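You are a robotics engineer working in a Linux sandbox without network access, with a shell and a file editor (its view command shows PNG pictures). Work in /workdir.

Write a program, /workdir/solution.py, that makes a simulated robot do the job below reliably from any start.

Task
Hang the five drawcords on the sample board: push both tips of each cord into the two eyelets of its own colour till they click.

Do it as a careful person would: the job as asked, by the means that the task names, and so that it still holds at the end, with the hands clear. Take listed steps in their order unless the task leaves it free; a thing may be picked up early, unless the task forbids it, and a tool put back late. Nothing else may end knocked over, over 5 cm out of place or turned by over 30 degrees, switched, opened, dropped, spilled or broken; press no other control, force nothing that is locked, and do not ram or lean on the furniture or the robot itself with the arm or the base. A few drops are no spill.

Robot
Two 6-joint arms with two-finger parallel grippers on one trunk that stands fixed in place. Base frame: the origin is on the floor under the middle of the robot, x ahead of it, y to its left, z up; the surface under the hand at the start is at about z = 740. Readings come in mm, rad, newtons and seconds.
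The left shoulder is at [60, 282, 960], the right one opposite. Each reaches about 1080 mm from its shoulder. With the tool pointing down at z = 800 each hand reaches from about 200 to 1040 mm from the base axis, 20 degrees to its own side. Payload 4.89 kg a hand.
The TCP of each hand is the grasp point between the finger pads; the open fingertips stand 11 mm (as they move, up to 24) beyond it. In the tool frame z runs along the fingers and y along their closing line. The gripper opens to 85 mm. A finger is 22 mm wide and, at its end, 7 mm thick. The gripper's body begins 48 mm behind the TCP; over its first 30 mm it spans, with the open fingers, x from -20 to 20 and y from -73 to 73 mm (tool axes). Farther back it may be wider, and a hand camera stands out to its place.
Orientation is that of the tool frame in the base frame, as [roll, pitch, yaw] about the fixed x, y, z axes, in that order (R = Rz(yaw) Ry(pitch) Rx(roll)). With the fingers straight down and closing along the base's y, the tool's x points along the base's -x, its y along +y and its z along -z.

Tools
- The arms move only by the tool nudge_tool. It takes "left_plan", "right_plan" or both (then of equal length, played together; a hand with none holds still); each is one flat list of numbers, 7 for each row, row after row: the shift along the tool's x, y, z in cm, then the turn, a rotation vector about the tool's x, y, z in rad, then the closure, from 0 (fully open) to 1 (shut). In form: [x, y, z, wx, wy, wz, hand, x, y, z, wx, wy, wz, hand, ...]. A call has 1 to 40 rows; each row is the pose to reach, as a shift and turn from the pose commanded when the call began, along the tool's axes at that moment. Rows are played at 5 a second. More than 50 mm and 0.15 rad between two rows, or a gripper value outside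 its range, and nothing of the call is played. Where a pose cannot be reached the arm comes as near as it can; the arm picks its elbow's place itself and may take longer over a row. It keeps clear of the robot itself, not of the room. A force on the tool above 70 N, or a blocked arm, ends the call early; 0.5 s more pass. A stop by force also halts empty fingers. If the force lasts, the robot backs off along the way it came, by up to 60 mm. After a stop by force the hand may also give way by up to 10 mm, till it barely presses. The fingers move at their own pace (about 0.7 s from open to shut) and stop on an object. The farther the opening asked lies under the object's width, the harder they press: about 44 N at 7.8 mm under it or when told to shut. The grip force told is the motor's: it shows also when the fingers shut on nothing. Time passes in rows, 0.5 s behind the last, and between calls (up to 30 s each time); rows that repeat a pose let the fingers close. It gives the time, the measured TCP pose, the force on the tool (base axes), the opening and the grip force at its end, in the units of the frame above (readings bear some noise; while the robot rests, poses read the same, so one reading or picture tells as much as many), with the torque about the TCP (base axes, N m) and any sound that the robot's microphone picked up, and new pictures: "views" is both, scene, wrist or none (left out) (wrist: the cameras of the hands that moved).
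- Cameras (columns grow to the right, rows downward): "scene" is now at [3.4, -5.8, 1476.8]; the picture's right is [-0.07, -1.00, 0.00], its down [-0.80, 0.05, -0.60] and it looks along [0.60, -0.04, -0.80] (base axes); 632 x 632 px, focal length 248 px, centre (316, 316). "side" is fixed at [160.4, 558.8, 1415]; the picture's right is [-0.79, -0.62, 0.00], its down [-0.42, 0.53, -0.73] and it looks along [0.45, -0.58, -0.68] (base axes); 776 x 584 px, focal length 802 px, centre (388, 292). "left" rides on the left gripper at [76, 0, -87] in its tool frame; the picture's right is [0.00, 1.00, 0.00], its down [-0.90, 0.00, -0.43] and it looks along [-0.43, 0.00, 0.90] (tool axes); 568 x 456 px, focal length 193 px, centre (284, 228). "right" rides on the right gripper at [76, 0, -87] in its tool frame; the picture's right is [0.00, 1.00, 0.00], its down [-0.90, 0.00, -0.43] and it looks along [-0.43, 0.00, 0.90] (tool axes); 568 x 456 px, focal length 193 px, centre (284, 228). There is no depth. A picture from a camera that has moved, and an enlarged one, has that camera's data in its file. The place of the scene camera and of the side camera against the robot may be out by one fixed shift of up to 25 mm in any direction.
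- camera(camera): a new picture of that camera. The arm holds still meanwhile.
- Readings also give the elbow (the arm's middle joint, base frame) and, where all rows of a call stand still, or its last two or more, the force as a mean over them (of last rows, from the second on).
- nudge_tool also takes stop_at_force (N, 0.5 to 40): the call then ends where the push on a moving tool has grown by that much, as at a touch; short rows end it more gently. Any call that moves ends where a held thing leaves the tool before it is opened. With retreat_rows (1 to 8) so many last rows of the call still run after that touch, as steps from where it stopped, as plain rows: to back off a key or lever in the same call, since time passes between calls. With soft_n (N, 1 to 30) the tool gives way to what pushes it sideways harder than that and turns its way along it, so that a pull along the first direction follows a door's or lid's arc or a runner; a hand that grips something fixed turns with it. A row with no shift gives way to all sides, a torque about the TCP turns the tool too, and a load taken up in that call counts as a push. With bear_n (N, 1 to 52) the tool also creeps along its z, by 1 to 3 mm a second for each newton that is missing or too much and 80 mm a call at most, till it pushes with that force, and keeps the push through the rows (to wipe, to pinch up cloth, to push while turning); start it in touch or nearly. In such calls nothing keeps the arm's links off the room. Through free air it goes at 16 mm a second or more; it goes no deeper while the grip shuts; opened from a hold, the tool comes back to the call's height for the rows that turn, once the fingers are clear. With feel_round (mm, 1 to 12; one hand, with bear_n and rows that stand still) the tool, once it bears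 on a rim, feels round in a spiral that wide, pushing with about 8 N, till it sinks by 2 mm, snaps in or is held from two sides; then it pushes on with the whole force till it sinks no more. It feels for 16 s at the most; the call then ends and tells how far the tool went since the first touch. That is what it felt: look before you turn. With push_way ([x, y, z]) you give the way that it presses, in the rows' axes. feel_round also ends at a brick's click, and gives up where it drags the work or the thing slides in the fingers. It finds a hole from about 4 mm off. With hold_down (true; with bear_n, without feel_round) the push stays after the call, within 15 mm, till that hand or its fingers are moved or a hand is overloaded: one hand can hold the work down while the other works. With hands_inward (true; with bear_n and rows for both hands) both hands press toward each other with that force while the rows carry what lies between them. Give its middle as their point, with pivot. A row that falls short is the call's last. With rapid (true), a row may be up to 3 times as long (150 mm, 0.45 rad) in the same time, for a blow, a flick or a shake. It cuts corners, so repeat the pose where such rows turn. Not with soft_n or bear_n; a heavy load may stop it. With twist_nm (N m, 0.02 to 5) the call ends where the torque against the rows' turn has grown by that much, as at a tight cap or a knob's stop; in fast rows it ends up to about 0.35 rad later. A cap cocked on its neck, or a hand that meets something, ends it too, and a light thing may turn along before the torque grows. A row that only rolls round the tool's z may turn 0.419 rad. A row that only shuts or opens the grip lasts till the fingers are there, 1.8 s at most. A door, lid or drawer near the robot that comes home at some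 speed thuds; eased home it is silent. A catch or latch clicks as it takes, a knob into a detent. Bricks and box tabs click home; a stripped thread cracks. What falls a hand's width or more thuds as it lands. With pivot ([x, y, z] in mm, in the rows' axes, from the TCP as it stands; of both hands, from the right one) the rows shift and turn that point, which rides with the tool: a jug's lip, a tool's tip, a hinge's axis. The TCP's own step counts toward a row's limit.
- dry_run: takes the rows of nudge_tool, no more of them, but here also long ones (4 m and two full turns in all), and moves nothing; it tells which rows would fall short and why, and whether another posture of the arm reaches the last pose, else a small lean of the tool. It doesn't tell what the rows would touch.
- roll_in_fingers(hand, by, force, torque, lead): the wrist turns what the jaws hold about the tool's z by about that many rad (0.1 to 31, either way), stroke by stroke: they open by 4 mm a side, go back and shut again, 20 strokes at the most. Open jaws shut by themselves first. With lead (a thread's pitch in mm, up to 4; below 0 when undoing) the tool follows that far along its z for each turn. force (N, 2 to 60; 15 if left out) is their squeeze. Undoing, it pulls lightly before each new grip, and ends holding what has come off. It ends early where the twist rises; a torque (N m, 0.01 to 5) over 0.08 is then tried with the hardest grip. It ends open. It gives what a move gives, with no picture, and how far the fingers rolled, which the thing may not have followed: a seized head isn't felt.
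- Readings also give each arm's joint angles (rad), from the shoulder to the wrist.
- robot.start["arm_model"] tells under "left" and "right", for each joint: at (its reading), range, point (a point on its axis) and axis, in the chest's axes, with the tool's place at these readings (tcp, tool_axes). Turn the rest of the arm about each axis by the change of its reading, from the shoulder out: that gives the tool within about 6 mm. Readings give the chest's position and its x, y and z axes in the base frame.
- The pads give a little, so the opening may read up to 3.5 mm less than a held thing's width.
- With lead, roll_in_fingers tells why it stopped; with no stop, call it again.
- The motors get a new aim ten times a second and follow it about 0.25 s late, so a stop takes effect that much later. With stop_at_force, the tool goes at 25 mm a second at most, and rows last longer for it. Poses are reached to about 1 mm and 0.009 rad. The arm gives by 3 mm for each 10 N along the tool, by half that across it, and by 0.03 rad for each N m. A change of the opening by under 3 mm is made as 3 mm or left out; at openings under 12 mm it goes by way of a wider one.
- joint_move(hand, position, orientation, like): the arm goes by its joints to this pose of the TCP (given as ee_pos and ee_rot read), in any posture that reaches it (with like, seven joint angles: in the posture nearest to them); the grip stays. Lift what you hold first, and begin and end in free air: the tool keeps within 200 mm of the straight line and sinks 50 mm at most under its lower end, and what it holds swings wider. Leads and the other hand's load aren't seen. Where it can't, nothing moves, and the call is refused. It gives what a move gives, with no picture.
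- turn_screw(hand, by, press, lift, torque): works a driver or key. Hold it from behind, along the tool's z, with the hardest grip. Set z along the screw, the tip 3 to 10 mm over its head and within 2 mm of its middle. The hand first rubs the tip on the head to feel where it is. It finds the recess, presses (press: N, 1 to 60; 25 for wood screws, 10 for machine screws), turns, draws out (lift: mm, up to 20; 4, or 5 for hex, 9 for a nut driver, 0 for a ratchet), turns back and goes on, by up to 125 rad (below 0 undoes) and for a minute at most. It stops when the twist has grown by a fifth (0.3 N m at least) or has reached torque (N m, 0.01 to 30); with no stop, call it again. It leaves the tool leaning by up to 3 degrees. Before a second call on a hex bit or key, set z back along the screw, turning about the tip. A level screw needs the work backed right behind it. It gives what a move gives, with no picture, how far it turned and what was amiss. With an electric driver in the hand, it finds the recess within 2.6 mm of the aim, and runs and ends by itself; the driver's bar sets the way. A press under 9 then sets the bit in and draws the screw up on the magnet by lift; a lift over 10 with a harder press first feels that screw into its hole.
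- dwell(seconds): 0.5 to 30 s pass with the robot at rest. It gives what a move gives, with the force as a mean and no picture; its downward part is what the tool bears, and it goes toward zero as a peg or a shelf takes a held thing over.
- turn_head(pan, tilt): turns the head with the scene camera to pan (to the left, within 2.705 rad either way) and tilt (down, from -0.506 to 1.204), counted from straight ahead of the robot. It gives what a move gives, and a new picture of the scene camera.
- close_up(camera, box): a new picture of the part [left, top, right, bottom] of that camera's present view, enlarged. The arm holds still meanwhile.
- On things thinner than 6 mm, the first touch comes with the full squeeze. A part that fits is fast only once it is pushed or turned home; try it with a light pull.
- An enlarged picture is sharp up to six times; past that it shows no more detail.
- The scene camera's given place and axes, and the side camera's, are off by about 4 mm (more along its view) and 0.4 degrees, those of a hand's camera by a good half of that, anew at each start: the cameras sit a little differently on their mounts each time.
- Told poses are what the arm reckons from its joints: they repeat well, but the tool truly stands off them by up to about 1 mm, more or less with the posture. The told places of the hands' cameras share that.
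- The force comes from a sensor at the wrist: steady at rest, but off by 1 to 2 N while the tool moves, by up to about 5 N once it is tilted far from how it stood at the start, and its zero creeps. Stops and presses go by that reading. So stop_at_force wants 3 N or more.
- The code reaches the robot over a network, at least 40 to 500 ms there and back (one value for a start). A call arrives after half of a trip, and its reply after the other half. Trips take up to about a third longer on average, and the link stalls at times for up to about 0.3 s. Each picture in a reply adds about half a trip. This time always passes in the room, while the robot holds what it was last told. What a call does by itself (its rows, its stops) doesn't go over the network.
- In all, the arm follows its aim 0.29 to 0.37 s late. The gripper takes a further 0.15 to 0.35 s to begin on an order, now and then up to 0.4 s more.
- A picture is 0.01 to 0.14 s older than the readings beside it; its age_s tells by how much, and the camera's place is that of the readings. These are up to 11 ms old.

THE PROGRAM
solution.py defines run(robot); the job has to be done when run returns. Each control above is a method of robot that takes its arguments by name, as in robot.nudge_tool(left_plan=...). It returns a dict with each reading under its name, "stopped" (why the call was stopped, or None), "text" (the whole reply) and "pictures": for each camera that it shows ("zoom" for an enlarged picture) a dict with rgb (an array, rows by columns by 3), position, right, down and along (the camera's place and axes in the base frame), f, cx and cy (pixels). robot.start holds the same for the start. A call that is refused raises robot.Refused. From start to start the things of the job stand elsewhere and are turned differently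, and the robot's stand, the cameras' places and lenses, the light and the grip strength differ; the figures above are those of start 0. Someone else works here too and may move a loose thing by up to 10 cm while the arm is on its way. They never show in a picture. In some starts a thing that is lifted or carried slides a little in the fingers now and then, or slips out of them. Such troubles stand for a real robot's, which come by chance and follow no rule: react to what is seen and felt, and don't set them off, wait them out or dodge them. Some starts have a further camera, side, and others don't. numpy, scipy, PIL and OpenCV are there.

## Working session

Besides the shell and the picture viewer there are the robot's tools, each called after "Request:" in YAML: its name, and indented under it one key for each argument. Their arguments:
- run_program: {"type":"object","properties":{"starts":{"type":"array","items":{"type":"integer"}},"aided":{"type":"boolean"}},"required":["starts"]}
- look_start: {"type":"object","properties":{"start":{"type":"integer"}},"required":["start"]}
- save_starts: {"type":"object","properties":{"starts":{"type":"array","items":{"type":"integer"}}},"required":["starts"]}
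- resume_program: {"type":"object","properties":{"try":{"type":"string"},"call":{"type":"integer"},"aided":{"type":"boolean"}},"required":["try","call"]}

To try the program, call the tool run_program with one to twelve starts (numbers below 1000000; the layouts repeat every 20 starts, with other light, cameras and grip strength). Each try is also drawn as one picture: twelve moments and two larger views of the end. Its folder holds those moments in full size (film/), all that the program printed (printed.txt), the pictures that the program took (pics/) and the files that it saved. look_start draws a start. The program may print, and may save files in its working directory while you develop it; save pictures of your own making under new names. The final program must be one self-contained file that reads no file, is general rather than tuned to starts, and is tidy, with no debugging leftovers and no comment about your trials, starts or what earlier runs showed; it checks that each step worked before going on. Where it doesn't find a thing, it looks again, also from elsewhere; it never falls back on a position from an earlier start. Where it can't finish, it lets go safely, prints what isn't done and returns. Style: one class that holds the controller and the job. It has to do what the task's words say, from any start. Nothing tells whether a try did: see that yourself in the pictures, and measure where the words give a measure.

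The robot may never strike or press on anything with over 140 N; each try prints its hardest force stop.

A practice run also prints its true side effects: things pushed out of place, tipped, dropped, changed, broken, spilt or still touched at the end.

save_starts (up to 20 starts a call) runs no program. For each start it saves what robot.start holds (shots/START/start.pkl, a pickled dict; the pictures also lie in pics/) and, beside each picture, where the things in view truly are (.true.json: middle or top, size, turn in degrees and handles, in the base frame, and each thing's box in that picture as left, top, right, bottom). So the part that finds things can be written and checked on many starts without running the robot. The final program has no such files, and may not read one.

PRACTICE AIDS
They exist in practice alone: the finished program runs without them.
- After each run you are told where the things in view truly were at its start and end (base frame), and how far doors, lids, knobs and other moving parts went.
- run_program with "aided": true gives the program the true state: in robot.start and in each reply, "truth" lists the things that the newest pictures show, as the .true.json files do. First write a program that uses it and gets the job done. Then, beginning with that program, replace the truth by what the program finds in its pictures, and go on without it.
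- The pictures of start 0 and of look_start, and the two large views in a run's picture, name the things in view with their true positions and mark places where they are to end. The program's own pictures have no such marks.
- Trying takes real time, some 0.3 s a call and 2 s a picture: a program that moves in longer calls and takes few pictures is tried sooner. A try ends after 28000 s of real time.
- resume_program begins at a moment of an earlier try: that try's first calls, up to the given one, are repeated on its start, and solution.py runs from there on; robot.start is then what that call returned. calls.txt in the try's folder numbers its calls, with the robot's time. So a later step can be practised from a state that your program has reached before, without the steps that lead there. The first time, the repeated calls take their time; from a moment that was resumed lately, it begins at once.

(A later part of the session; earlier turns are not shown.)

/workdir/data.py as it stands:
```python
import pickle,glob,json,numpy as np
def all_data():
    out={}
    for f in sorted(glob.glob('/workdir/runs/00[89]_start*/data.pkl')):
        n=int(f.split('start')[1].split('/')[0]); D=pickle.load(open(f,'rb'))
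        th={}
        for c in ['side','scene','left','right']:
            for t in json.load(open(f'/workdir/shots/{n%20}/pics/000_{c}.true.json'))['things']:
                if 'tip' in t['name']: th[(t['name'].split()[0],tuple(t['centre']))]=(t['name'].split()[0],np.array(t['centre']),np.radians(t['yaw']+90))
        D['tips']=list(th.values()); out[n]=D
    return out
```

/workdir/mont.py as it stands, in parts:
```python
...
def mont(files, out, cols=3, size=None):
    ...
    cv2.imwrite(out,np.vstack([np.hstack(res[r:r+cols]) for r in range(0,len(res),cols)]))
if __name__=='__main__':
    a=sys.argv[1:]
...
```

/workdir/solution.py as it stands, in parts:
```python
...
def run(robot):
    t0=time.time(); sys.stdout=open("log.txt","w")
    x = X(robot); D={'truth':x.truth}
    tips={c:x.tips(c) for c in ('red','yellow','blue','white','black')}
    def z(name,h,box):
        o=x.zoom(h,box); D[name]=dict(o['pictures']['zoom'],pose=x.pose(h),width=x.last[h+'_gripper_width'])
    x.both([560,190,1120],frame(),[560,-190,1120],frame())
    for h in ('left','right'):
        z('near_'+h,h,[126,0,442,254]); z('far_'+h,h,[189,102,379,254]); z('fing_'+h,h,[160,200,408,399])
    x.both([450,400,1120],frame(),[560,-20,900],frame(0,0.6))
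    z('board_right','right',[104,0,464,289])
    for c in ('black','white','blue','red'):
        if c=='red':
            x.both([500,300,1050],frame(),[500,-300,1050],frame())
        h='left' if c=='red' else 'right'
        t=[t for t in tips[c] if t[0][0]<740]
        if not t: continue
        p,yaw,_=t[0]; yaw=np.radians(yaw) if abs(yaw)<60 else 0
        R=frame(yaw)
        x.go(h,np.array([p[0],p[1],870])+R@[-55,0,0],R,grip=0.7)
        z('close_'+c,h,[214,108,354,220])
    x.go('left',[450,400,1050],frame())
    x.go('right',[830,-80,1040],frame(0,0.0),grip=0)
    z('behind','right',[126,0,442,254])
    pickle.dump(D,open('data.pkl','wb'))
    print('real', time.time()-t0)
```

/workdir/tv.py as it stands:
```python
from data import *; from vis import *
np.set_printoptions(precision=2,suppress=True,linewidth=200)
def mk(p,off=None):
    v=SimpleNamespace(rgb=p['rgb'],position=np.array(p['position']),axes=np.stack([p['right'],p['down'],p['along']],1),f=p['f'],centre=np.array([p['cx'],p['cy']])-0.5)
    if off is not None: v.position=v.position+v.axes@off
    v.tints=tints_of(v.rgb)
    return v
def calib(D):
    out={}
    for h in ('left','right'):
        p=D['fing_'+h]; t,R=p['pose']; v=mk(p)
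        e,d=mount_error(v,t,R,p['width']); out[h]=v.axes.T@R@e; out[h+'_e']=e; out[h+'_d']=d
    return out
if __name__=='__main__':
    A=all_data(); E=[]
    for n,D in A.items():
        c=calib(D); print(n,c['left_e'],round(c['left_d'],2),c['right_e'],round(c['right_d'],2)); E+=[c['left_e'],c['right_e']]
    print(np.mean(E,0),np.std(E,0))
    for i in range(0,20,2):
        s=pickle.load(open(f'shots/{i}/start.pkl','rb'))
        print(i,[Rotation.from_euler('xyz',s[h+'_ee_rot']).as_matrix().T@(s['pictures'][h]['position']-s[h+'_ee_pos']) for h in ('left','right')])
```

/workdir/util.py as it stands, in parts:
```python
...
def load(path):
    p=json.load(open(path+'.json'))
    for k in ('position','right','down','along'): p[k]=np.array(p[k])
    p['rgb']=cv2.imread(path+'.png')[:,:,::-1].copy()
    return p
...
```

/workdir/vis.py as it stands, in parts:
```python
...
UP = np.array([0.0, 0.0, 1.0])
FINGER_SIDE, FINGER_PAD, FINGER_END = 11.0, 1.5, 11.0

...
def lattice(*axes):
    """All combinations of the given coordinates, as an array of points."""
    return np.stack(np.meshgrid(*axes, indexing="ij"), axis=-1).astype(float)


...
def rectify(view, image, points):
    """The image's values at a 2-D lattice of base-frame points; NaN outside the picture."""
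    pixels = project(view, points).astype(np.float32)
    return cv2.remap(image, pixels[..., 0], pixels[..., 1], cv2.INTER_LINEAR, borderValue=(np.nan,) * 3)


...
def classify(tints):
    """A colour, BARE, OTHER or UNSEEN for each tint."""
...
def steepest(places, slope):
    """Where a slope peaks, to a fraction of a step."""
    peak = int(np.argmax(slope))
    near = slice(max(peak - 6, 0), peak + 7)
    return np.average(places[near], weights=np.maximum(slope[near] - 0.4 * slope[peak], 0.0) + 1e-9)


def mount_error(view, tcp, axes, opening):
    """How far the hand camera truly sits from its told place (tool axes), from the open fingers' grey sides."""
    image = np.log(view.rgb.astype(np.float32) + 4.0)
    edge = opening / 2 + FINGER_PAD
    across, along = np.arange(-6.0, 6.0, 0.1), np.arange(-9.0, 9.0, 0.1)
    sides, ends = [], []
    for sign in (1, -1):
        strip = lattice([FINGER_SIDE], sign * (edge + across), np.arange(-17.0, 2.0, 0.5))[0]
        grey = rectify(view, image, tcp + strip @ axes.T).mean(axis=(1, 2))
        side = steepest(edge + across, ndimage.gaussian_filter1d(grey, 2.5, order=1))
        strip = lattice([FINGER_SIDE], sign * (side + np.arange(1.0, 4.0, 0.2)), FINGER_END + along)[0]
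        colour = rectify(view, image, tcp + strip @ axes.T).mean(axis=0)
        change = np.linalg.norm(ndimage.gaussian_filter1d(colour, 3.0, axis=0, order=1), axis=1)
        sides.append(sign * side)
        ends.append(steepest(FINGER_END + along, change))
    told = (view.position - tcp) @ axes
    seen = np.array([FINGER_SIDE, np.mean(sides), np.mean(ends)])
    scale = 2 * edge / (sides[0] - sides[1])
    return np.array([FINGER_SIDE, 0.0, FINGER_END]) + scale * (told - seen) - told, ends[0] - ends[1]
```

View /workdir/view/a.png

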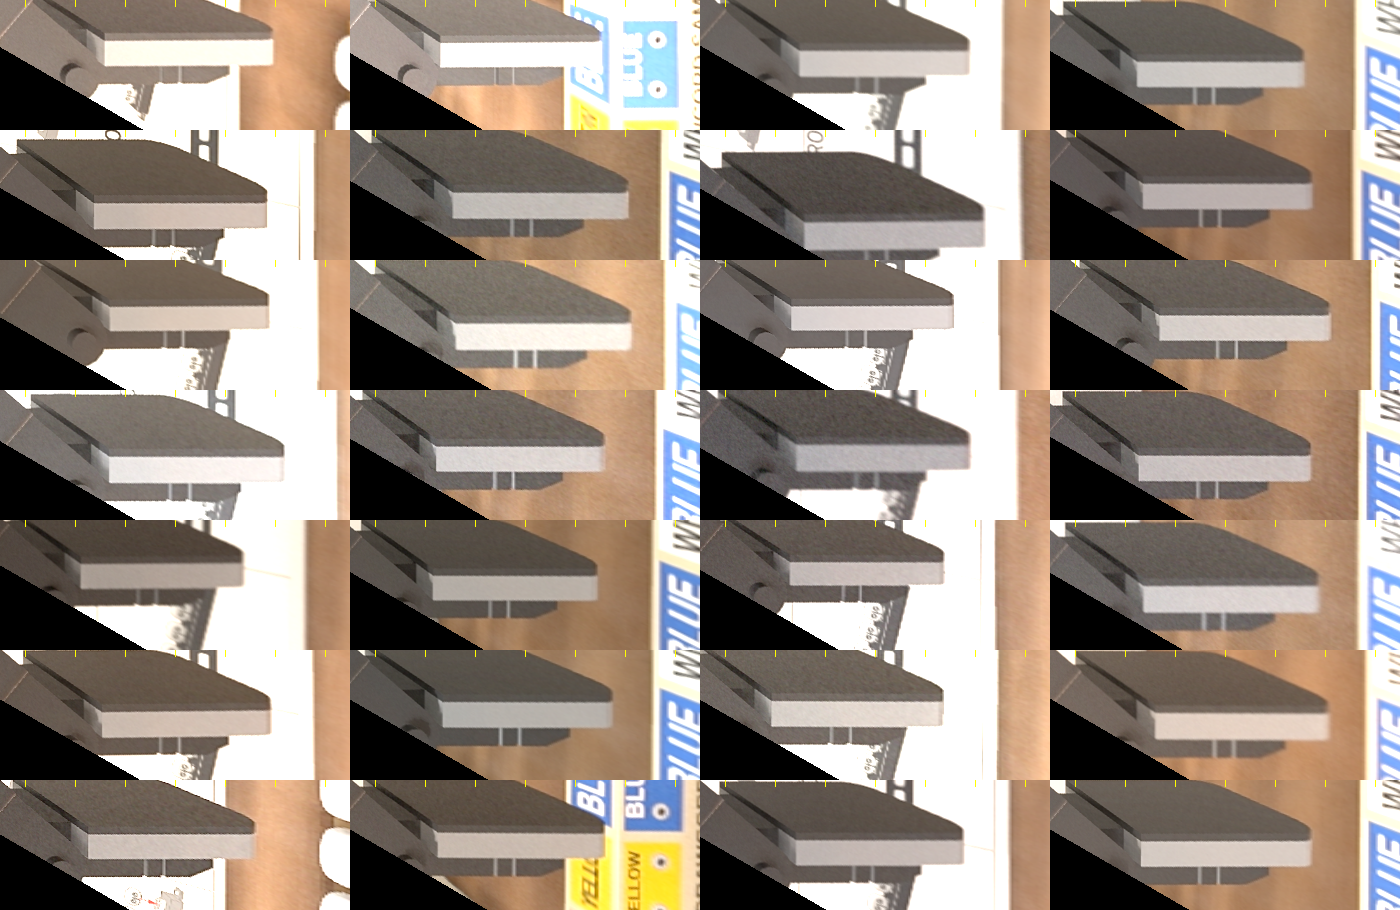

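```bash
cd /workdir && python3 - <<'E'
s=open('vis.py').read()
i=s.index('def mount_error')
s=s[:i]+'''def mount_error(view, tcp, axes, opening):
    """How far the hand camera truly sits from its told place (tool axes), from the open fingers' grey sides."""
    image = np.log(view.rgb.astype(np.float32) + 4.0)
    edge = opening / 2 + FINGER_PAD
    across, along = edge + np.arange(-8.0, 8.0, 0.1), FINGER_END + np.arange(-9.0, 9.0, 0.1)

    def brightness(y, z):
        return rectify(view, image, tcp + lattice([FINGER_SIDE], y, z)[0] @ axes.T).mean(axis=-1)

    sides, ends = [], []
    for sign in (1, -1):
        rise = np.diff(ndimage.gaussian_filter1d(brightness(sign * across, np.arange(-17.0, 0.0)), 2.5, axis=0), axis=0)
        dark = brightness(sign * (across[1:] - 1.0), np.arange(-17.0, 0.0)).mean(axis=1)
        side = steepest(across[1:], rise.mean(axis=1) * (dark < dark.min() + 0.5))
        contrast = (brightness(sign * (side + np.arange(0.5, 2.0, 0.2)), along).mean(axis=0)
                    - brightness(sign * (side - np.arange(0.4, 1.0, 0.2)), along).mean(axis=0))
        sides.append(sign * side)
        ends.append(steepest(along, -ndimage.gaussian_filter1d(np.maximum(contrast, 0.0), 3.0, order=1)))
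    told = (view.position - tcp) @ axes
    seen = np.array([FINGER_SIDE, np.mean(sides), np.mean(ends)])
    scale = 2 * edge / (sides[0] - sides[1])
    return np.array([FINGER_SIDE, 0.0, FINGER_END]) + scale * (told - seen) - told, ends[0] - ends[1]
'''
s=s.replace("FINGER_SIDE, FINGER_PAD, FINGER_END = 11.0, 1.5, 11.0","FINGER_SIDE, FINGER_PAD, FINGER_END = 11.0, 1.5, 8.0")
open('vis.py','w').write(s)
E
python3 tv.py | head -16
cat > t2.py <<'E'
from tv import *; from mont import mont
PAL=np.array([[0,0,255],[0,220,255],[255,80,0],[255,255,255],[0,0,0],[60,90,130],[0,200,0],[128,0,128]],'u1')
A=all_data()
ims=[]
for n in (101,107,112):
    D=A[n]
    for k in ('far_right','near_right','close_black'):
        v=mk(D[k]); ims.append(v.rgb[:,:,::-1].copy())
    for k in ('far_right','near_right','close_black'):
        v=mk(D[k]); ims.append(PAL[classify(v.tints)])
mont(ims,'view/a.png',6,(320,260))
E
python3 t2.py
```

```text
111 [ 0.21  3.93 -1.67] 0.12 [ 3.34  1.56 -1.67] 0.34
115 [-0.85  2.57 -0.02] -1.48 [ 1.28 -1.09  0.43] -0.22
101 [-2.15 -1.07  2.59] -0.51 [-2.1   1.01  0.39] -0.76
102 [-4.46 -2.86  3.5 ] 0.69 [0.58 1.02 0.04] 0.26
103 [-2.97 -3.42  7.56] -7.73 [-2.03  0.83  0.1 ] 0.15
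104 [ 2.6   1.21 -1.21] 0.32 [ 0.01  0.98 -2.72] 0.01
105 [-2.15  0.24 -0.58] 0.09 [0.7  0.34 1.31] -0.2
106 [-1.76  2.34  1.72] -0.49 [-0.94 -0.33  2.12] -0.58
107 [2.18 2.1  1.39] -0.74 [ 2.37 -0.62  0.15] -0.3
108 [ 6.03 -0.16 -4.32] -0.14 [-1.91  0.3   2.38] 0.1
109 [-0.37  0.14  0.02] 0.75 [-0.2   1.85  0.84] -0.27
110 [-1.13  2.55  5.66] -0.96 [-0.96  0.14 -0.96] 0.19
112 [0.83 0.73 0.75] -0.55 [1.16 0.78 0.27] -0.79
114 [ 0.77 -0.47 -0.77] -0.4 [-0.41  0.13  1.37] -0.55
[-0.08  0.53  0.67] [2.13 1.54 2.32]
0 [array([ 74.9 ,   1.72, -87.4 ]), array([ 75.7,  -0.5, -87. ])]
```

View /workdir/view/a.png

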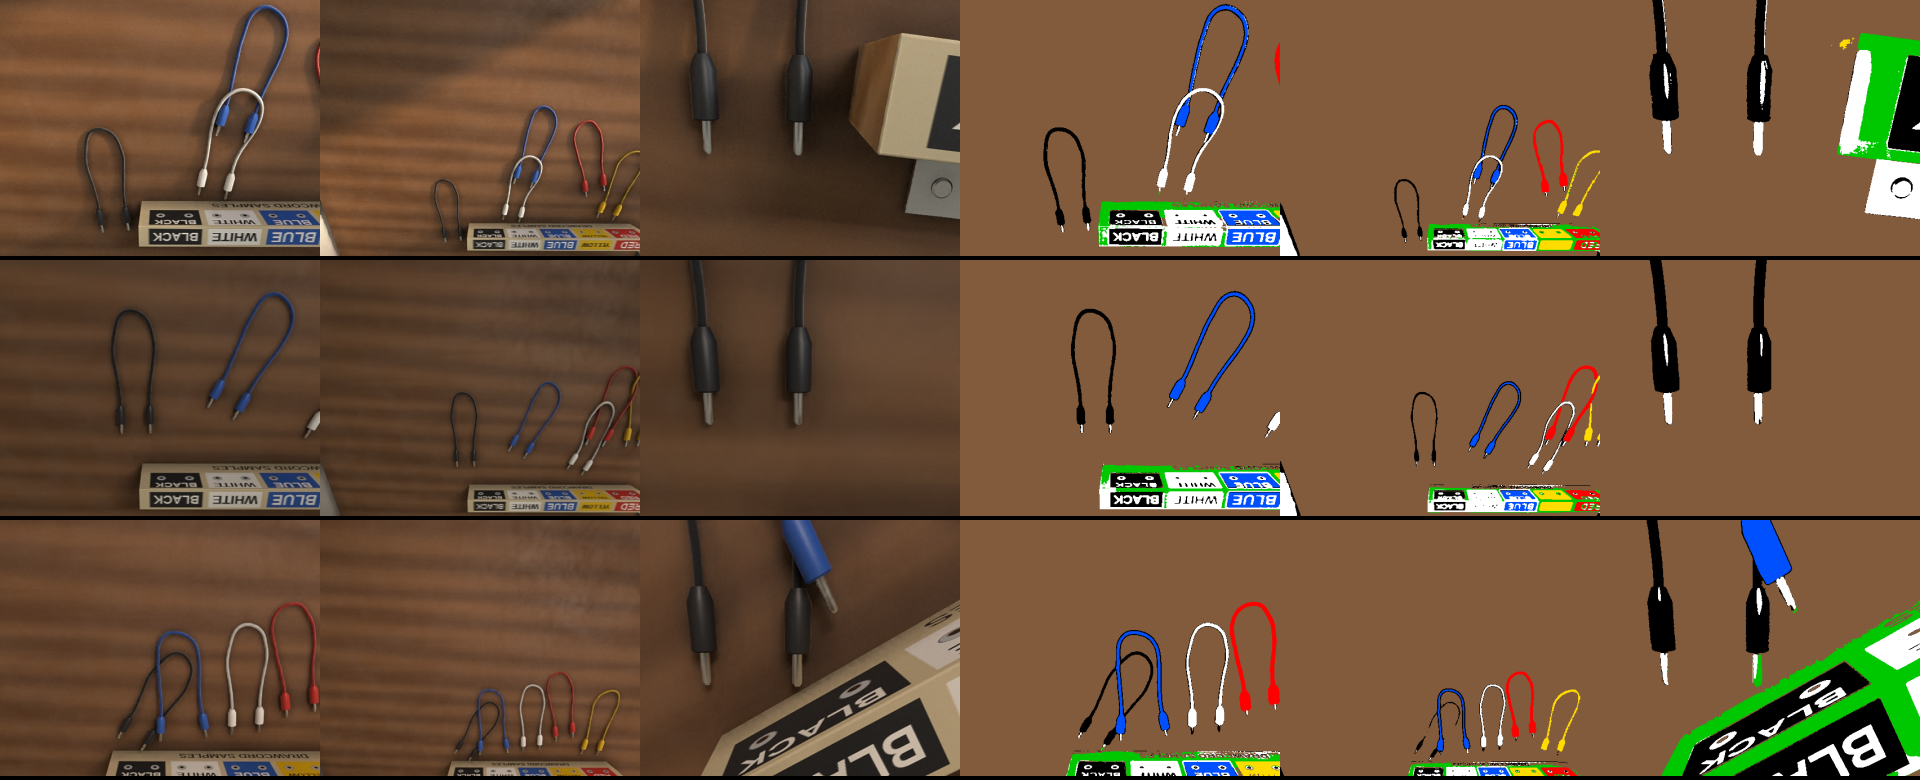

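```bash
cd /workdir && cat > t1.py <<'E'
from tv import *; from mont import mont
A=all_data()
ims=[]
for n,h in ((103,'left'),(115,'left'),(110,'left'),(108,'left')):
    D=A[n]
    p=D['fing_'+h]; t,R=p['pose']; v=mk(p)
    for sign in (1,-1):
        strip=lattice([11.0], sign*np.arange(32,58,0.1), np.arange(-30,20,0.1))[0]
        im=rectify(v,v.rgb.astype('f4'),t+strip@R.T)
        im=np.clip(np.nan_to_num(im)/200,0,1)**0.7*255
        im=im.astype('u1')[:,:,::-1].copy()
        ims.append(im)
mont(ims,'view/a.png',2)
E
python3 t1.py; python3 - <<'E'
import pickle,json
s=pickle.load(open('/workdir/shots/0/start.pkl','rb'))
print(s.keys()); print(s['arm_model']['right'])
import numpy as np
for i in range(20):
    s=pickle.load(open(f'/workdir/shots/{i}/start.pkl','rb'))
    print(i,s['left_ee_pos'],s['left_ee_rot'],s['right_ee_pos'],s['right_ee_rot'],s['chest position'] if 'chest position' in s else '')
E
```

```text
dict_keys(['stopped', 'text', 'clock', 'left_ee_pos', 'left_ee_rot', 'left_contact_force', 'left_moment', 'left_gripper_width', 'left_grip_force', 'left_joint angles', 'left_elbow', 'right_ee_pos', 'right_ee_rot', 'right_contact_force', 'right_moment', 'right_gripper_width', 'right_grip_force', 'right_joint angles', 'right_elbow', 'chest position', 'chest axes', 'head pan, tilt', 'pictures', 'arm_model'])
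{'at': [0.16249, 0.16127, 0.0, 1.72334, 1.88513, 1.57062, 0.16249], 'range': [[-2.96706, 2.96706], [-1.65806, 1.95477], [0.0, 0.0], [0.03491, 2.86234], [-1.15192, 4.76475], [-2.96706, 2.96706], [-3.05433, 3.05433]], 'point': [[60.0, -420.0, 0.0], [37.7, -283.8, 0.0], [37.7, -283.8, 0.0], [126.2, -402.0, 419.5], [494.2, -341.7, 298.5], [473.6, -216.4, 298.5], [572.4, -200.2, 198.5]], 'axis': [[0.0, 0.0, 1.0], [-0.1618, 0.9868, 0.0], [0.0, 0.0, 0.0], [-0.1618, 0.9868, 0.0], [0.1618, -0.9868, 0.0], [-0.9868, -0.1618, -0.0006], [0.0005, 0.0003, -1.0]], 'slides': [False, False, False, False, False, False, False], 'tcp': [572.4, -200.2, 56.5], 'tool_axes': [[-1.0, -0.0001, -0.0005], [-0.0001, 1.0, 0.0003], [0.0005, 0.0003, -1.0]]}
0 [621.2, 286.0, 1078.4] [-3.141, 0.0, -3.142] [572.2, -200.3, 1016.5] [3.142, 0.0, 3.142] [-0.1, 0.0, 959.9]
1 [644.0, 339.9, 1074.6] [3.141, 0.0, -3.141] [527.4, -190.2, 1107.8] [3.141, 0.0, 3.14] [0.1, 0.1, 960.0]
2 [608.4, 297.2, 1051.0] [3.142, 0.0, 3.142] [660.8, -218.2, 1035.5] [3.141, -0.002, 3.14] [0.0, 0.1, 960.1]
3 [535.6, 165.8, 1075.4] [-3.141, 0.0, 3.141] [514.5, -221.9, 1048.5] [3.141, 0.0, 3.14] [-0.2, -0.1, 959.9]
4 [532.6, 174.4, 1056.2] [3.142, -0.002, -3.142] [611.9, -307.3, 1036.3] [3.142, -0.002, 3.14] [-0.1, 0.1, 960.0]
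5 [589.4, 184.8, 1041.7] [3.141, 0.0, 3.141] [509.2, -234.4, 1101.7] [-3.142, -0.001, 3.141] [-0.0, 0.0, 960.2]
6 [638.6, 258.4, 1118.7] [3.141, 0.0, 3.14] [519.8, -210.2, 1063.1] [3.141, 0.0, 3.141] [0.0, 0.1, 960.1]
7 [536.8, 263.0, 1033.8] [-3.141, 0.0, 3.141] [522.2, -203.1, 1098.5] [3.14, 0.0, -3.141] [0.0, 0.1, 959.9]
8 [549.5, 227.7, 1118.3] [3.141, 0.0, 3.142] [569.2, -249.0, 1031.7] [-3.142, 0.0, 3.141] [-0.0, -0.0, 960.0]
9 [625.7, 262.9, 1043.2] [-3.141, 0.002, -3.14] [524.1, -197.6, 1085.2] [-3.142, -0.002, -3.141] [-0.1, -0.1, 960.0]
10 [527.0, 191.4, 1049.6] [3.141, 0.0, -3.142] [626.4, -227.6, 1091.9] [3.141, 0.0, 3.142] [-0.1, -0.1, 959.9]
11 [558.8, 246.1, 1067.8] [3.141, 0.0, 3.141] [601.3, -250.7, 1014.0] [-3.141, 0.0, 3.14] [0.0, 0.0, 960.0]
12 [522.4, 203.1, 1089.0] [-3.141, 0.0, 3.141] [643.1, -309.9, 1022.5] [-3.141, 0.0, 3.141] [0.0, 0.0, 959.9]
13 [689.9, 264.6, 1013.4] [3.142, -0.002, 3.142] [543.2, -323.4, 1054.5] [3.141, 0.0, -3.141] [0.1, 0.1, 960.0]
14 [560.2, 269.6, 1069.3] [-3.141, 0.0, -3.142] [530.1, -182.9, 1067.1] [-3.142, 0.0, 3.141] [0.1, -0.0, 960.0]
15 [502.6, 248.5, 1057.6] [3.141, 0.0, -3.141] [526.3, -192.7, 1096.6] [3.141, 0.0, 3.141] [-0.0, 0.1, 959.9]
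16 [530.7, 180.6, 1074.9] [3.141, -0.002, 3.142] [681.4, -340.8, 1040.1] [3.141, 0.0, 3.142] [0.1, -0.1, 960.0]
17 [631.4, 305.8, 1093.7] [3.142, 0.0, -3.142] [520.4, -208.3, 1079.7] [3.141, 0.002, 3.14] [0.1, -0.1, 960.0]
18 [642.4, 276.0, 1104.5] [3.141, 0.0, 3.14] [682.0, -290.0, 1015.0] [3.141, 0.0, 3.14] [0.0, 0.0, 959.9]
19 [633.7, 257.8, 1089.8] [3.141, 0.0, 3.141] [663.9, -319.8, 1026.1] [-3.139, -0.003, -3.14] [0.1, -0.0, 960.1]
```

View /workdir/view/a.png

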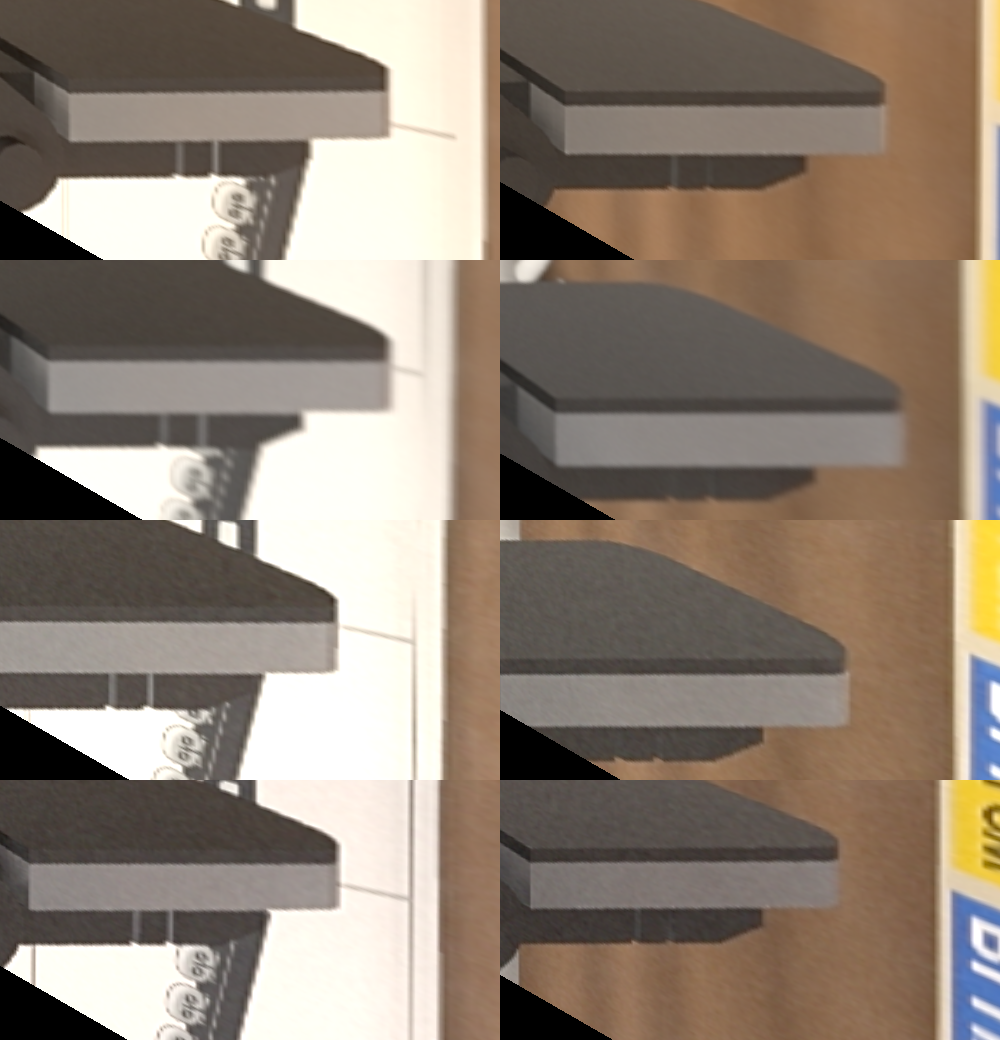

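```bash
cd /workdir && cat > vis.py <<'E'
from types import SimpleNamespace

import cv2
import numpy as np
from scipy import ndimage
from scipy.optimize import least_squares
from scipy.spatial.transform import Rotation

COLOURS = ("red", "yellow", "blue", "white", "black")
RED, YELLOW, BLUE, WHITE, BLACK, BARE, OTHER, UNSEEN = range(8)
TABLE_Z = 740.0
TIP_RADIUS = 6.0
EYELET_PITCH, EYELET_HEIGHT = 40.0, 52.0
BOARD_LENGTH, BOARD_DEPTH, BOARD_HEIGHT = 418.0, 25.0, 86.0
EYELETS = np.array([[0.0, (4.5 - k) * EYELET_PITCH, EYELET_HEIGHT] for k in range(10)])
MAP_ORIGIN = np.array([150.0, -550.0])
MAP_SHAPE = (950, 1100)
FINGER_SIDE, FINGER_PAD, FINGER_END = 11.0, 1.5, 8.0


def turn(yaw):
    """Rotation by yaw about the vertical."""
    return Rotation.from_euler("z", yaw).as_matrix()


def lattice(*axes):
    """All combinations of the given coordinates, as an array of points."""
    return np.stack(np.meshgrid(*axes, indexing="ij"), axis=-1).astype(float)


def patch(along, across, step=1.0):
    """Points that fill a rectangle given by its two (low, high) ranges."""
    return lattice(*(np.arange(low, high + 0.01, step) for low, high in (along, across))).reshape(-1, 2)


def placed(spot, local):
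    """Base-frame places of points given in the level frame of a spot (x, y, yaw); heights count from the table."""
    local = np.asarray(local, float)
    size = local.shape[-1]
    return local @ turn(spot[2])[:size, :size].T + (spot[0], spot[1], TABLE_Z)[:size]


def disc(radius):
    return cv2.getStructuringElement(cv2.MORPH_ELLIPSE, (2 * radius + 1,) * 2)


def grown(mask, radius):
    return cv2.dilate(mask.astype(np.uint8), disc(radius)) > 0


def opened(mask, radius):
    return cv2.morphologyEx(mask.astype(np.uint8), cv2.MORPH_OPEN, disc(radius)) > 0


def sample(grid, places):
    """A table map's values at base-frame places."""
    cells = np.rint(places[..., :2] - MAP_ORIGIN).astype(int)
    return grid[cells[..., 0].clip(0, MAP_SHAPE[0] - 1), cells[..., 1].clip(0, MAP_SHAPE[1] - 1)]


def outline(corners):
    """A table map that is true within the hull of the given places."""
    cells = np.rint(corners[..., 1::-1] - MAP_ORIGIN[::-1]).astype(np.int32).reshape(-1, 2)
    return cv2.fillConvexPoly(np.zeros(MAP_SHAPE, np.uint8), cv2.convexHull(cells), 1) > 0


def project(view, points):
    """Pixel (column, row) of base-frame points."""
    local = (points - view.position) @ view.axes
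    return view.centre + view.f * local[..., :2] / np.maximum(local[..., 2:], 1.0)


def rectify(view, image, points):
    """The image's values at a 2-D lattice of base-frame points; NaN outside the picture."""
    pixels = project(view, points).astype(np.float32)
    return cv2.remap(image, pixels[..., 0], pixels[..., 1], cv2.INTER_LINEAR, borderValue=(np.nan,) * 3)


def tints_of(rgb):
    """Log brightness, log red/green and log blue/green of each pixel, relative to the wood around it."""
    log = np.log(cv2.GaussianBlur(rgb.astype(np.float32), (0, 0), 0.7) + 4.0)
    tints = np.dstack([log[..., 1], log[..., 0] - log[..., 1], log[..., 2] - log[..., 1]])
    brown = (abs(tints[..., 1] - 0.38) < 0.2) & (abs(tints[..., 2] + 0.36) < 0.24)
    overall = np.median(tints[brown] if brown.any() else tints.reshape(-1, 3), axis=0)
    wood = overall
    for _ in range(3):
        weight = (abs(tints - wood) < (0.7, 0.1, 0.1)).all(axis=-1)[..., None].astype(np.float32)
        wood = ((cv2.blur(tints * weight, (61, 61)) + 0.02 * overall)
                / (cv2.blur(weight, (61, 61))[..., None] + 0.02))
    return tints - wood


def classify(tints):
    """A colour, BARE, OTHER or UNSEEN for each tint."""
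    light, red, blue = np.moveaxis(tints, -1, 0)
    cool = blue - red
    return np.select(
        [np.isnan(light), (blue < -0.25) & (light > 0.0), red > 0.17, cool > 0.95,
         (cool > 0.3) & (blue > 0.14) & (light > 0.4), (cool > 0.27) & (light <= 0.4), light > 0.6],
        [UNSEEN, YELLOW, RED, BLUE, WHITE, BLACK, OTHER], BARE).astype(np.uint8)


def steepest(places, slope):
    """Where a slope peaks, to a fraction of a step."""
    peak = int(np.argmax(slope))
    near = slice(max(peak - 6, 0), peak + 7)
    return np.average(places[near], weights=np.maximum(slope[near] - 0.4 * slope[peak], 0.0) + 1e-9)


def mount_error(view, tcp, axes, opening):
    """How far a hand camera truly sits from its told place (tool axes), from the open fingers' grey sides."""
    image = np.log(view.rgb.astype(np.float32) + 4.0)
    edge = opening / 2 + FINGER_PAD
    across, along = edge + np.arange(-8.0, 8.0, 0.1), FINGER_END + np.arange(-9.0, 9.0, 0.1)
    middle = np.arange(-12.0, -4.0, 0.5)

    def brightness(y, z):
        return rectify(view, image, tcp + lattice([FINGER_SIDE], y, z)[0] @ axes.T).mean(axis=-1)

    sides, ends = [], []
    for sign in (1, -1):
        rim, side, link = (np.nan_to_num(brightness(sign * (across + shift), middle).mean(axis=1))
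                           for shift in (0.0, 2.5, 6.5))
        inner = steepest(across, ndimage.gaussian_filter1d(rim, 2.5, order=1) * (side - link > 0.15))
        contrast = (brightness(sign * (inner + np.arange(0.5, 2.0, 0.2)), along).mean(axis=0)
                    - brightness(sign * (inner - np.arange(0.4, 1.0, 0.2)), along).mean(axis=0))
        sides.append(sign * inner)
        ends.append(steepest(along, -ndimage.gaussian_filter1d(contrast.clip(0.0), 3.0, order=1)))
    if abs(ends[0] - ends[1]) > 2.5:
        return None
    told = (view.position - tcp) @ axes
    seen = np.array([FINGER_SIDE, np.mean(sides), np.mean(ends)])
    scale = 2 * edge / (sides[0] - sides[1])
    return np.array([FINGER_SIDE, 0.0, FINGER_END]) + scale * (told - seen) - told


def find_panels(view):
    """The board's rough spot and its colours from left to right, or None where the view shows no such row."""
    labels = classify(view.tints).astype(np.float32)
    marks = np.vstack([lattice([0.0], [-30, 0, 30], [42, 58]).reshape(-1, 3),
                       lattice([5.0, 20.0], [-32, 32], [BOARD_HEIGHT]).reshape(-1, 3)])
    marks = marks + lattice([0.0], np.arange(2, -3, -1) * 2 * EYELET_PITCH, [0.0]).reshape(5, 1, 3)
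    places = patch((450, 950), (-250, 250), 5.0)
    best, found = 2.8, None
    for yaw in np.radians(np.arange(-24, 25, 4)):
        points = np.pad(places, ((0, 0), (0, 1)))[:, None] + placed((0, 0, yaw), marks.reshape(-1, 3))
        pixels = project(view, points).astype(np.float32)
        seen = cv2.remap(labels, pixels[..., 0], pixels[..., 1], cv2.INTER_NEAREST, borderValue=UNSEEN)
        shares = np.stack([(seen.reshape(len(places), 5, -1) == colour).mean(axis=2) for colour in range(5)], axis=2)
        order = shares.argmax(axis=2)
        scores = shares.max(axis=2).sum(axis=1) * (np.sort(order, axis=1) == range(5)).all(axis=1)
        index = int(scores.argmax())
        if scores[index] > best:
            best, found = scores[index], (np.append(places[index], yaw), order[index].tolist())
    return found


def fit_eyelets(view, board):
    """The board's spot that puts its ten eyelets where the view shows dark holes in metal rings, or None."""
    image = np.log(view.rgb.astype(np.float32) + 4.0)
    radius = np.linalg.norm(lattice(*[np.arange(-7.0, 7.1, 0.5)] * 2), axis=-1)
    ring = ((radius > 3.0) & (radius < 5.5)).astype(np.float32)
    hole = (radius < 2.0).astype(np.float32)
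    for window in (16.0, 4.0):
        offsets = lattice([0.0], *[np.arange(-window - 7, window + 7.1, 0.5)] * 2)[0]
        pixels = []
        for eyelet in EYELETS:
            points = placed(board, eyelet + offsets)
            seen = np.nan_to_num(rectify(view, image, points).min(axis=-1))
            mean = cv2.filter2D(seen, -1, ring / ring.sum())
            spread = np.sqrt(np.abs(cv2.filter2D(seen ** 2, -1, ring / ring.sum()) - mean ** 2))
            match = (mean - spread - cv2.filter2D(seen, -1, hole / hole.sum()))[14:-14, 14:-14]
            pixels.append(project(view, points[14:-14, 14:-14].reshape(-1, 3)[match.argmax()]))
        fit = least_squares(lambda s: (project(view, placed(s[:3], EYELETS + (0, 0, s[3]))) - pixels).ravel(),
                            np.append(board, 0.0), loss="cauchy", x_scale=(1, 1, 0.005, 1))
        board = fit.x[:3]
    agreeing = np.linalg.norm(fit.fun.reshape(-1, 2), axis=1) < 2.0
    print('   eyelets', agreeing.sum(), fit.x, np.abs(fit.fun).max())
    return board if agreeing.sum() >= 8 and abs(fit.x[3]) < 5.0 else None


def table_labels(view, board):
    """A table map of what the view shows at the tips' height, with the board and what it hides left unseen."""
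    level = TABLE_Z + TIP_RADIUS
    tints = rectify(view, view.tints, lattice(*(low + np.arange(size) for low, size in zip(MAP_ORIGIN, MAP_SHAPE)),
                                              [level])[:, :, 0])
    labels = classify(tints)
    neutral = (labels == WHITE) | (labels == BLACK)
    neutral_near_blue = neutral & grown(labels == BLUE, 1)
    neutral &= ~neutral_near_blue
    light = cv2.GaussianBlur(np.where(neutral, tints[..., 0] - 0.33, 0.0), (0, 0), 1.5)
    labels[neutral] = np.where(light[neutral] > 0.0, WHITE, BLACK)
    labels[neutral_near_blue] = BLUE
    corners = placed(board, lattice([-2.0, BOARD_DEPTH + 2], [-BOARD_LENGTH / 2 - 2, BOARD_LENGTH / 2 + 2],
                                    [0.0, BOARD_HEIGHT + 2]).reshape(-1, 3)) - view.position
    labels[outline(view.position + corners * (level - view.position[2]) / corners[:, 2:])] = UNSEEN
    return labels


def find_tips(mask):
    """Up to two spots (x, y, yaw) of the fronts of the tip barrels in one cord's mask, best first."""
    parts = ((1.0, patch((-19, -1), (-4, 4), 2.0)), (0.3, patch((-24, -21), (-2, 2), 2.0)),
             (-0.3, patch((-19, -1), (8, 10), 2.0)), (-0.3, patch((-19, -1), (-10, -8), 2.0)),
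             (-0.2, patch((1, 3), (4, 6))), (-0.2, patch((1, 3), (-6, -4))),
             (-0.1, patch((-28, -25), (5, 7))), (-0.1, patch((-28, -25), (-7, -5))),
             (-0.15, patch((19, 29), (-3, 3), 2.0)), (0.3, patch((-2, -1), (-5, 5))))
    shape = np.vstack([points for _, points in parts]) + (10.0, 0.0)
    weights = np.concatenate([np.full(len(points), weight / len(points)) for weight, points in parts])
    tail = lattice(np.arange(-19.0, -35.0, -3.0), np.linspace(-1, 1, 13))
    tail[..., 1] *= 0.5 * -tail[..., 0] - 7.0
    middles = np.argwhere(cv2.erode(mask.astype(np.uint8), disc(4))) + MAP_ORIGIN
    if not len(middles):
        return []
    yaws = np.radians(np.arange(-180, 180, 4))
    scores = np.stack([sample(mask, middles[:, None] + placed((0, 0, yaw), shape)) @ weights
                       + 0.4 * sample(mask, middles[:, None, None] + placed((0, 0, yaw), tail)).any(axis=2).mean(axis=1)
                       for yaw in yaws], axis=1)
    tips = []
    while len(tips) < 2 and scores.max() > 1.4:
        middle, yaw = np.unravel_index(scores.argmax(), scores.shape)
        near = np.linalg.norm(middles - middles[middle], axis=1)
        good = (scores - scores.max() + 0.06).clip(0.0) * (near < 4)[:, None] * (np.cos(yaws - yaws[yaw]) > 0.9)
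        heading = np.angle(good.sum(axis=0) @ np.exp(1j * yaws))
        front = good.sum(axis=1) @ middles / good.sum() + placed((0, 0, heading), (10.0, 0.0))
        tips.append(np.array([*front, heading, scores.max()]))
        scores[(abs((middles - middles[middle]) @ turn(heading)[:2, :2]) < (18, 8)).all(axis=1)] = 0.0
    return tips
E
cat > tv.py <<'E'
from data import *; from vis import *
import time
np.set_printoptions(precision=2,suppress=True,linewidth=200)
PAL=np.array([[0,0,255],[0,220,255],[255,80,0],[255,255,255],[0,0,0],[60,90,130],[0,200,0],[128,0,128]],'u1')
def mk(p,off=None):
    v=SimpleNamespace(rgb=p['rgb'],position=np.array(p['position']),axes=np.stack([p['right'],p['down'],p['along']],1),f=p['f'],centre=np.array([p['cx'],p['cy']])-0.5)
    if off is not None: v.position=v.position+v.axes@off
    v.tints=tints_of(v.rgb)
    return v
def calib(D):
    out={}
    for h in ('left','right'):
        p=D['fing_'+h]; t,R=p['pose']; v=mk(p)
        e=mount_error(v,t,R,p['width']); out[h]=v.axes.T@R@e; out[h+'_e']=e
    return out
if __name__=='__main__':
    A=all_data(); E=[];R0=[];R1=[]
    for n,D in A.items():
        c=calib(D); E+=[c['left_e'],c['right_e']]
        v=mk(D['board_right'],c['right']); t=time.time(); f=find_panels(v); t=time.time()-t
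        b=fit_eyelets(v,f[0])
        print(n,c['left_e'],c['right_e'],f,round(t,1),b)
        for col in ('black','white','blue','red'):
            if 'close_'+col not in D: continue
            h='left' if col=='red' else 'right'
            for off,RR in ((None,R0),(c[h],R1)):
                v=mk(D['close_'+col],off); L=table_labels(v,b)
                for tip in find_tips(L==COLOURS.index(col)):
                    mid=placed(tip,(-5.0,0))
                    tr=min([t for t in D['tips'] if t[0]==col],key=lambda t:np.linalg.norm(t[1][:2]-mid))
                    e=(mid-tr[1][:2])@turn(tip[2])[:2,:2]; ey=np.degrees((tip[2]-tr[2]+np.pi/2)%np.pi-np.pi/2)
                    if np.linalg.norm(e)<12: RR.append([*e,ey,tip[3]])
                    if off is not None: print('     ',col,e,round(ey,1),round(np.degrees(tip[2])),round(tip[3],2))
    print(np.mean(E,0),np.std(E,0))
    for RR in (R0,R1): print(len(RR),np.mean(RR,0),np.std(RR,0))
E
python3 tv.py
```

```text
   eyelets 10 [740.83  -8.66   0.    -0.44] 0.4856724867207731
111 [ 0.29  3.93 -1.8 ] [ 3.43  1.57 -1.81] (array([740., -10.,   0.]), [0, 1, 2, 3, 4]) 0.5 [740.83  -8.66   0.  ]
      black [ 0.86 -0.84] -1.2 -9 2.0
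      black [ 0.78 -0.2 ] -1.1 -9 2.0
      white [ 1.28 -0.8 ] 0.4 -35 2.0
      white [ 1.26 -0.38] -0.1 -35 1.99
      red [ 1.37 -1.44] 0.3 -31 1.99
      red [ 1.96 -1.42] 0.8 -30 1.98
   eyelets 10 [689.87  -6.7    0.    -0.19] 0.21882518852339672
115 [-0.78  2.57 -0.13] [ 1.36 -1.09  0.31] (array([690.,  -5.,   0.]), [0, 1, 2, 3, 4]) 0.4 [689.87  -6.7    0.  ]
      black [ 0.6  -0.67] -0.9 -22 2.0
      black [ 0.37 -0.24] 0.2 -21 1.99
      blue [1.36 0.85] 0.7 1 1.99
      blue [1.8  0.86] 0.1 0 1.98
      red [0.75 0.59] -1.1 8 1.99
      red [ 0.48 -0.02] -0.9 8 1.98
   eyelets 10 [689.93  -7.4   -0.01  -1.  ] 6.622258297284134e-12
101 [-2.08 -1.08  2.45] [-2.04  1.    0.28] (array([690., -10.,   0.]), [0, 1, 2, 3, 4]) 0.4 [689.93  -7.4   -0.01]
      black [2.02 0.36] 1.0 7 1.9
      white [1.63 0.21] -1.8 -11 2.0
      white [1.65 0.02] -1.6 -11 1.99
      blue [1.34 0.97] 2.5 -12 1.95
      blue [0.34 0.3 ] -1.3 -15 1.93
      red [2.56 1.36] 0.3 20 2.0
      red [1.85 1.71] -0.6 19 1.99
   eyelets 10 [690.26  -6.56   0.     0.16] 0.28796982341833655
102 [-4.39 -2.86  3.21] [ 0.66  1.02 -0.08] (array([695.,  -5.,   0.]), [0, 1, 2, 3, 4]) 0.5 [690.26  -6.56   0.  ]
      black [ 1.17 -1.66] -4.4 23 1.91
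      white [ 1.4  -0.24] -0.2 3 2.0
      white [ 1.73 -0.02] -0.1 3 1.99
      blue [2.26 0.84] 0.1 -12 1.99
      blue [1.5  0.65] -0.1 -12 1.98
      red [ 2.12 -1.56] 0.8 -20 2.0
      red [ 1.78 -1.26] 0.8 -20 2.0Traceback (most recent call last):
  File "/workdir/tv.py", line 19, in <module>
    c=calib(D); E+=[c['left_e'],c['right_e']]
  File "/workdir/tv.py", line 14, in calib
    e=mount_error(v,t,R,p['width']); out[h]=v.axes.T@R@e; out[h+'_e']=e
                                            ~~~~~~~~~~^~
ValueError: matmul: Input operand 1 does not have enough dimensions (has 0, gufunc core with signature (n?,k),(k,m?)->(n?,m?) requires 1)
```

```bash
cd /workdir && cat > t1.py <<'E'
from tv import *
import vis
A=all_data(); D=A[103]; p=D['fing_left']; tcp,axes=p['pose']; view=mk(p); opening=p['width']
image = np.log(view.rgb.astype(np.float32) + 4.0)
edge = opening / 2 + FINGER_PAD
across, along = edge + np.arange(-8.0, 8.0, 0.1), FINGER_END + np.arange(-9.0, 9.0, 0.1)
middle = np.arange(-12.0, -4.0, 0.5)
def brightness(y, z):
    return rectify(view, image, tcp + lattice([FINGER_SIDE], y, z)[0] @ axes.T).mean(axis=-1)
for sign in (1,-1):
    rim=brightness(sign*across,middle).mean(1); print(rim[::5])
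    rim, side, link = (np.nan_to_num(brightness(sign * (across + shift), middle).mean(axis=1)) for shift in (0.0, 2.5, 6.5))
    inner = steepest(across, ndimage.gaussian_filter1d(rim, 2.5, order=1) * (side - link > 0.15)); print(inner, link[::5])
E
python3 t1.py
```

```text
[3.6  3.59 3.58 3.58 3.58 3.57 3.56 3.56 3.65 3.63 3.8  4.62 4.59 4.59 4.59 4.59 4.59 4.59 4.59 4.61 4.21 3.68 3.72 3.71 3.73 3.72 3.69 4.25 5.19 5.06 5.11 5.08]
49.637327250852906 [4.59 4.59 4.59 4.59 4.59 4.59 4.61 4.21 3.68 3.72 3.71 3.73 3.72 3.69 4.25 5.19 5.06 5.11 5.08 5.1  5.06 5.01 5.04 5.12 4.96 4.88 4.95 4.91 4.94 4.91 4.88 4.9 ]
[3.89 3.88 3.87 3.86 3.86 3.86 3.84 3.84 3.83 3.82 3.73 3.43 3.42 3.94 4.41 4.38 4.39 4.39 4.39 4.39 4.38 4.39 4.42 3.57 3.41 3.41 3.41 3.42 3.45 3.35 4.1  4.21]
42.54421292281821 [3.94 4.41 4.38 4.39 4.39 4.39 4.39 4.38 4.39 4.42 3.57 3.41 3.41 3.41 3.42 3.45 3.35 4.1  4.21 4.19 4.19 4.19 4.2  4.2  4.2  4.2  4.2  4.2  4.2  4.2  4.2  4.21]
```

```bash
cd /workdir && sed -i 's/\* (side - link > 0.15))/* (side - link).clip(0.0))/' vis.py && python3 tv.py | grep -v '^   eyel' | awk '/^      /{ if ($NF<1.9 || 0) print; next} {print}'
```

```text
111 [ 0.29  3.93 -1.8 ] [ 3.43  1.57 -1.81] (array([740., -10.,   0.]), [0, 1, 2, 3, 4]) 0.5 [740.83  -8.66   0.  ]
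115 [-0.78  2.57 -0.14] [ 1.36 -1.09  0.31] (array([690.,  -5.,   0.]), [0, 1, 2, 3, 4]) 0.4 [689.87  -6.7    0.  ]
101 [-2.08 -1.08  2.45] [-2.04  1.    0.27] (array([690., -10.,   0.]), [0, 1, 2, 3, 4]) 0.4 [689.93  -7.4   -0.01]
102 [-4.38 -2.86  3.19] [ 0.66  1.01 -0.08] (array([695.,  -5.,   0.]), [0, 1, 2, 3, 4]) 0.4 [690.26  -6.56   0.  ]
103 [ 3.45  0.78 -5.5 ] [-1.95  0.83 -0.02] (array([690., -10.,   0.]), [0, 1, 2, 3, 4]) 0.4 [690.42  -7.44  -0.  ]
      black [ 3.41 -1.34] 3.2 21 1.54
104 [ 2.69  1.22 -1.34] [ 0.09  0.98 -2.84] (array([690., -10.,   0.]), [0, 1, 2, 3, 4]) 0.4 [690.05  -7.86   0.  ]
105 [-2.08  0.24 -0.67] [0.78 0.34 1.19] (array([690., -10.,   0.]), [0, 1, 2, 3, 4]) 0.4 [689.36  -7.6   -0.  ]
      red [ 2.   -0.65] -3.9 -3 1.88
      red [ 1.5 -0.5] 3.1 -28 1.84
106 [-1.67  2.34  1.58] [-0.87 -0.33  2.  ] (array([690.,  -5.,   0.]), [0, 1, 2, 3, 4]) 0.5 [688.92  -6.93  -0.  ]
107 [2.27 2.1  1.26] [ 2.45 -0.62  0.04] (array([690., -10.,   0.]), [0, 1, 2, 3, 4]) 0.4 [689.85  -7.65  -0.01]
108 [ 6.12 -0.16 -4.45] [-1.83  0.31  2.26] (array([690., -10.,   0.]), [0, 1, 2, 3, 4]) 0.4 [690.38  -8.09  -0.  ]
109 [-0.29  0.14 -0.11] [-0.12  1.84  0.69] (array([690., -10.,   0.]), [0, 1, 2, 3, 4]) 0.4 [689.53  -7.78   0.  ]
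      black [0.12 0.5 ] 1.1 -30 1.87
110 [-1.07  2.56  5.56] [-0.89  0.14 -1.07] (array([690.,  -5.,   0.]), [0, 1, 2, 3, 4]) 0.4 [689.52  -6.7    0.01]
112 [0.9  0.75 0.61] [1.24 0.78 0.15] (array([735., -55.,   0.]), [0, 1, 2, 3, 4]) 0.4 [740.08 -57.3   -0.  ]
      black [0.43 0.63] 0.7 -29 1.74
      blue [18.19 -1.83] 5.6 -176 1.42
114 [ 0.85 -0.47 -0.89] [-0.33  0.13  1.23] (array([695.,  -5.,   0.]), [0, 1, 2, 3, 4]) 0.4 [690.33  -7.49  -0.01]
      black [ 3.95 -0.22] 3.6 10 1.56
[0.22 0.68 0.07] [2.15 1.34 2.18]
104 [ 1.39 -0.58 -0.28  1.97] [1.9  1.33 1.06 0.08]
104 [ 1.26  0.01 -0.27  1.98] [0.77 0.68 1.14 0.07]
```

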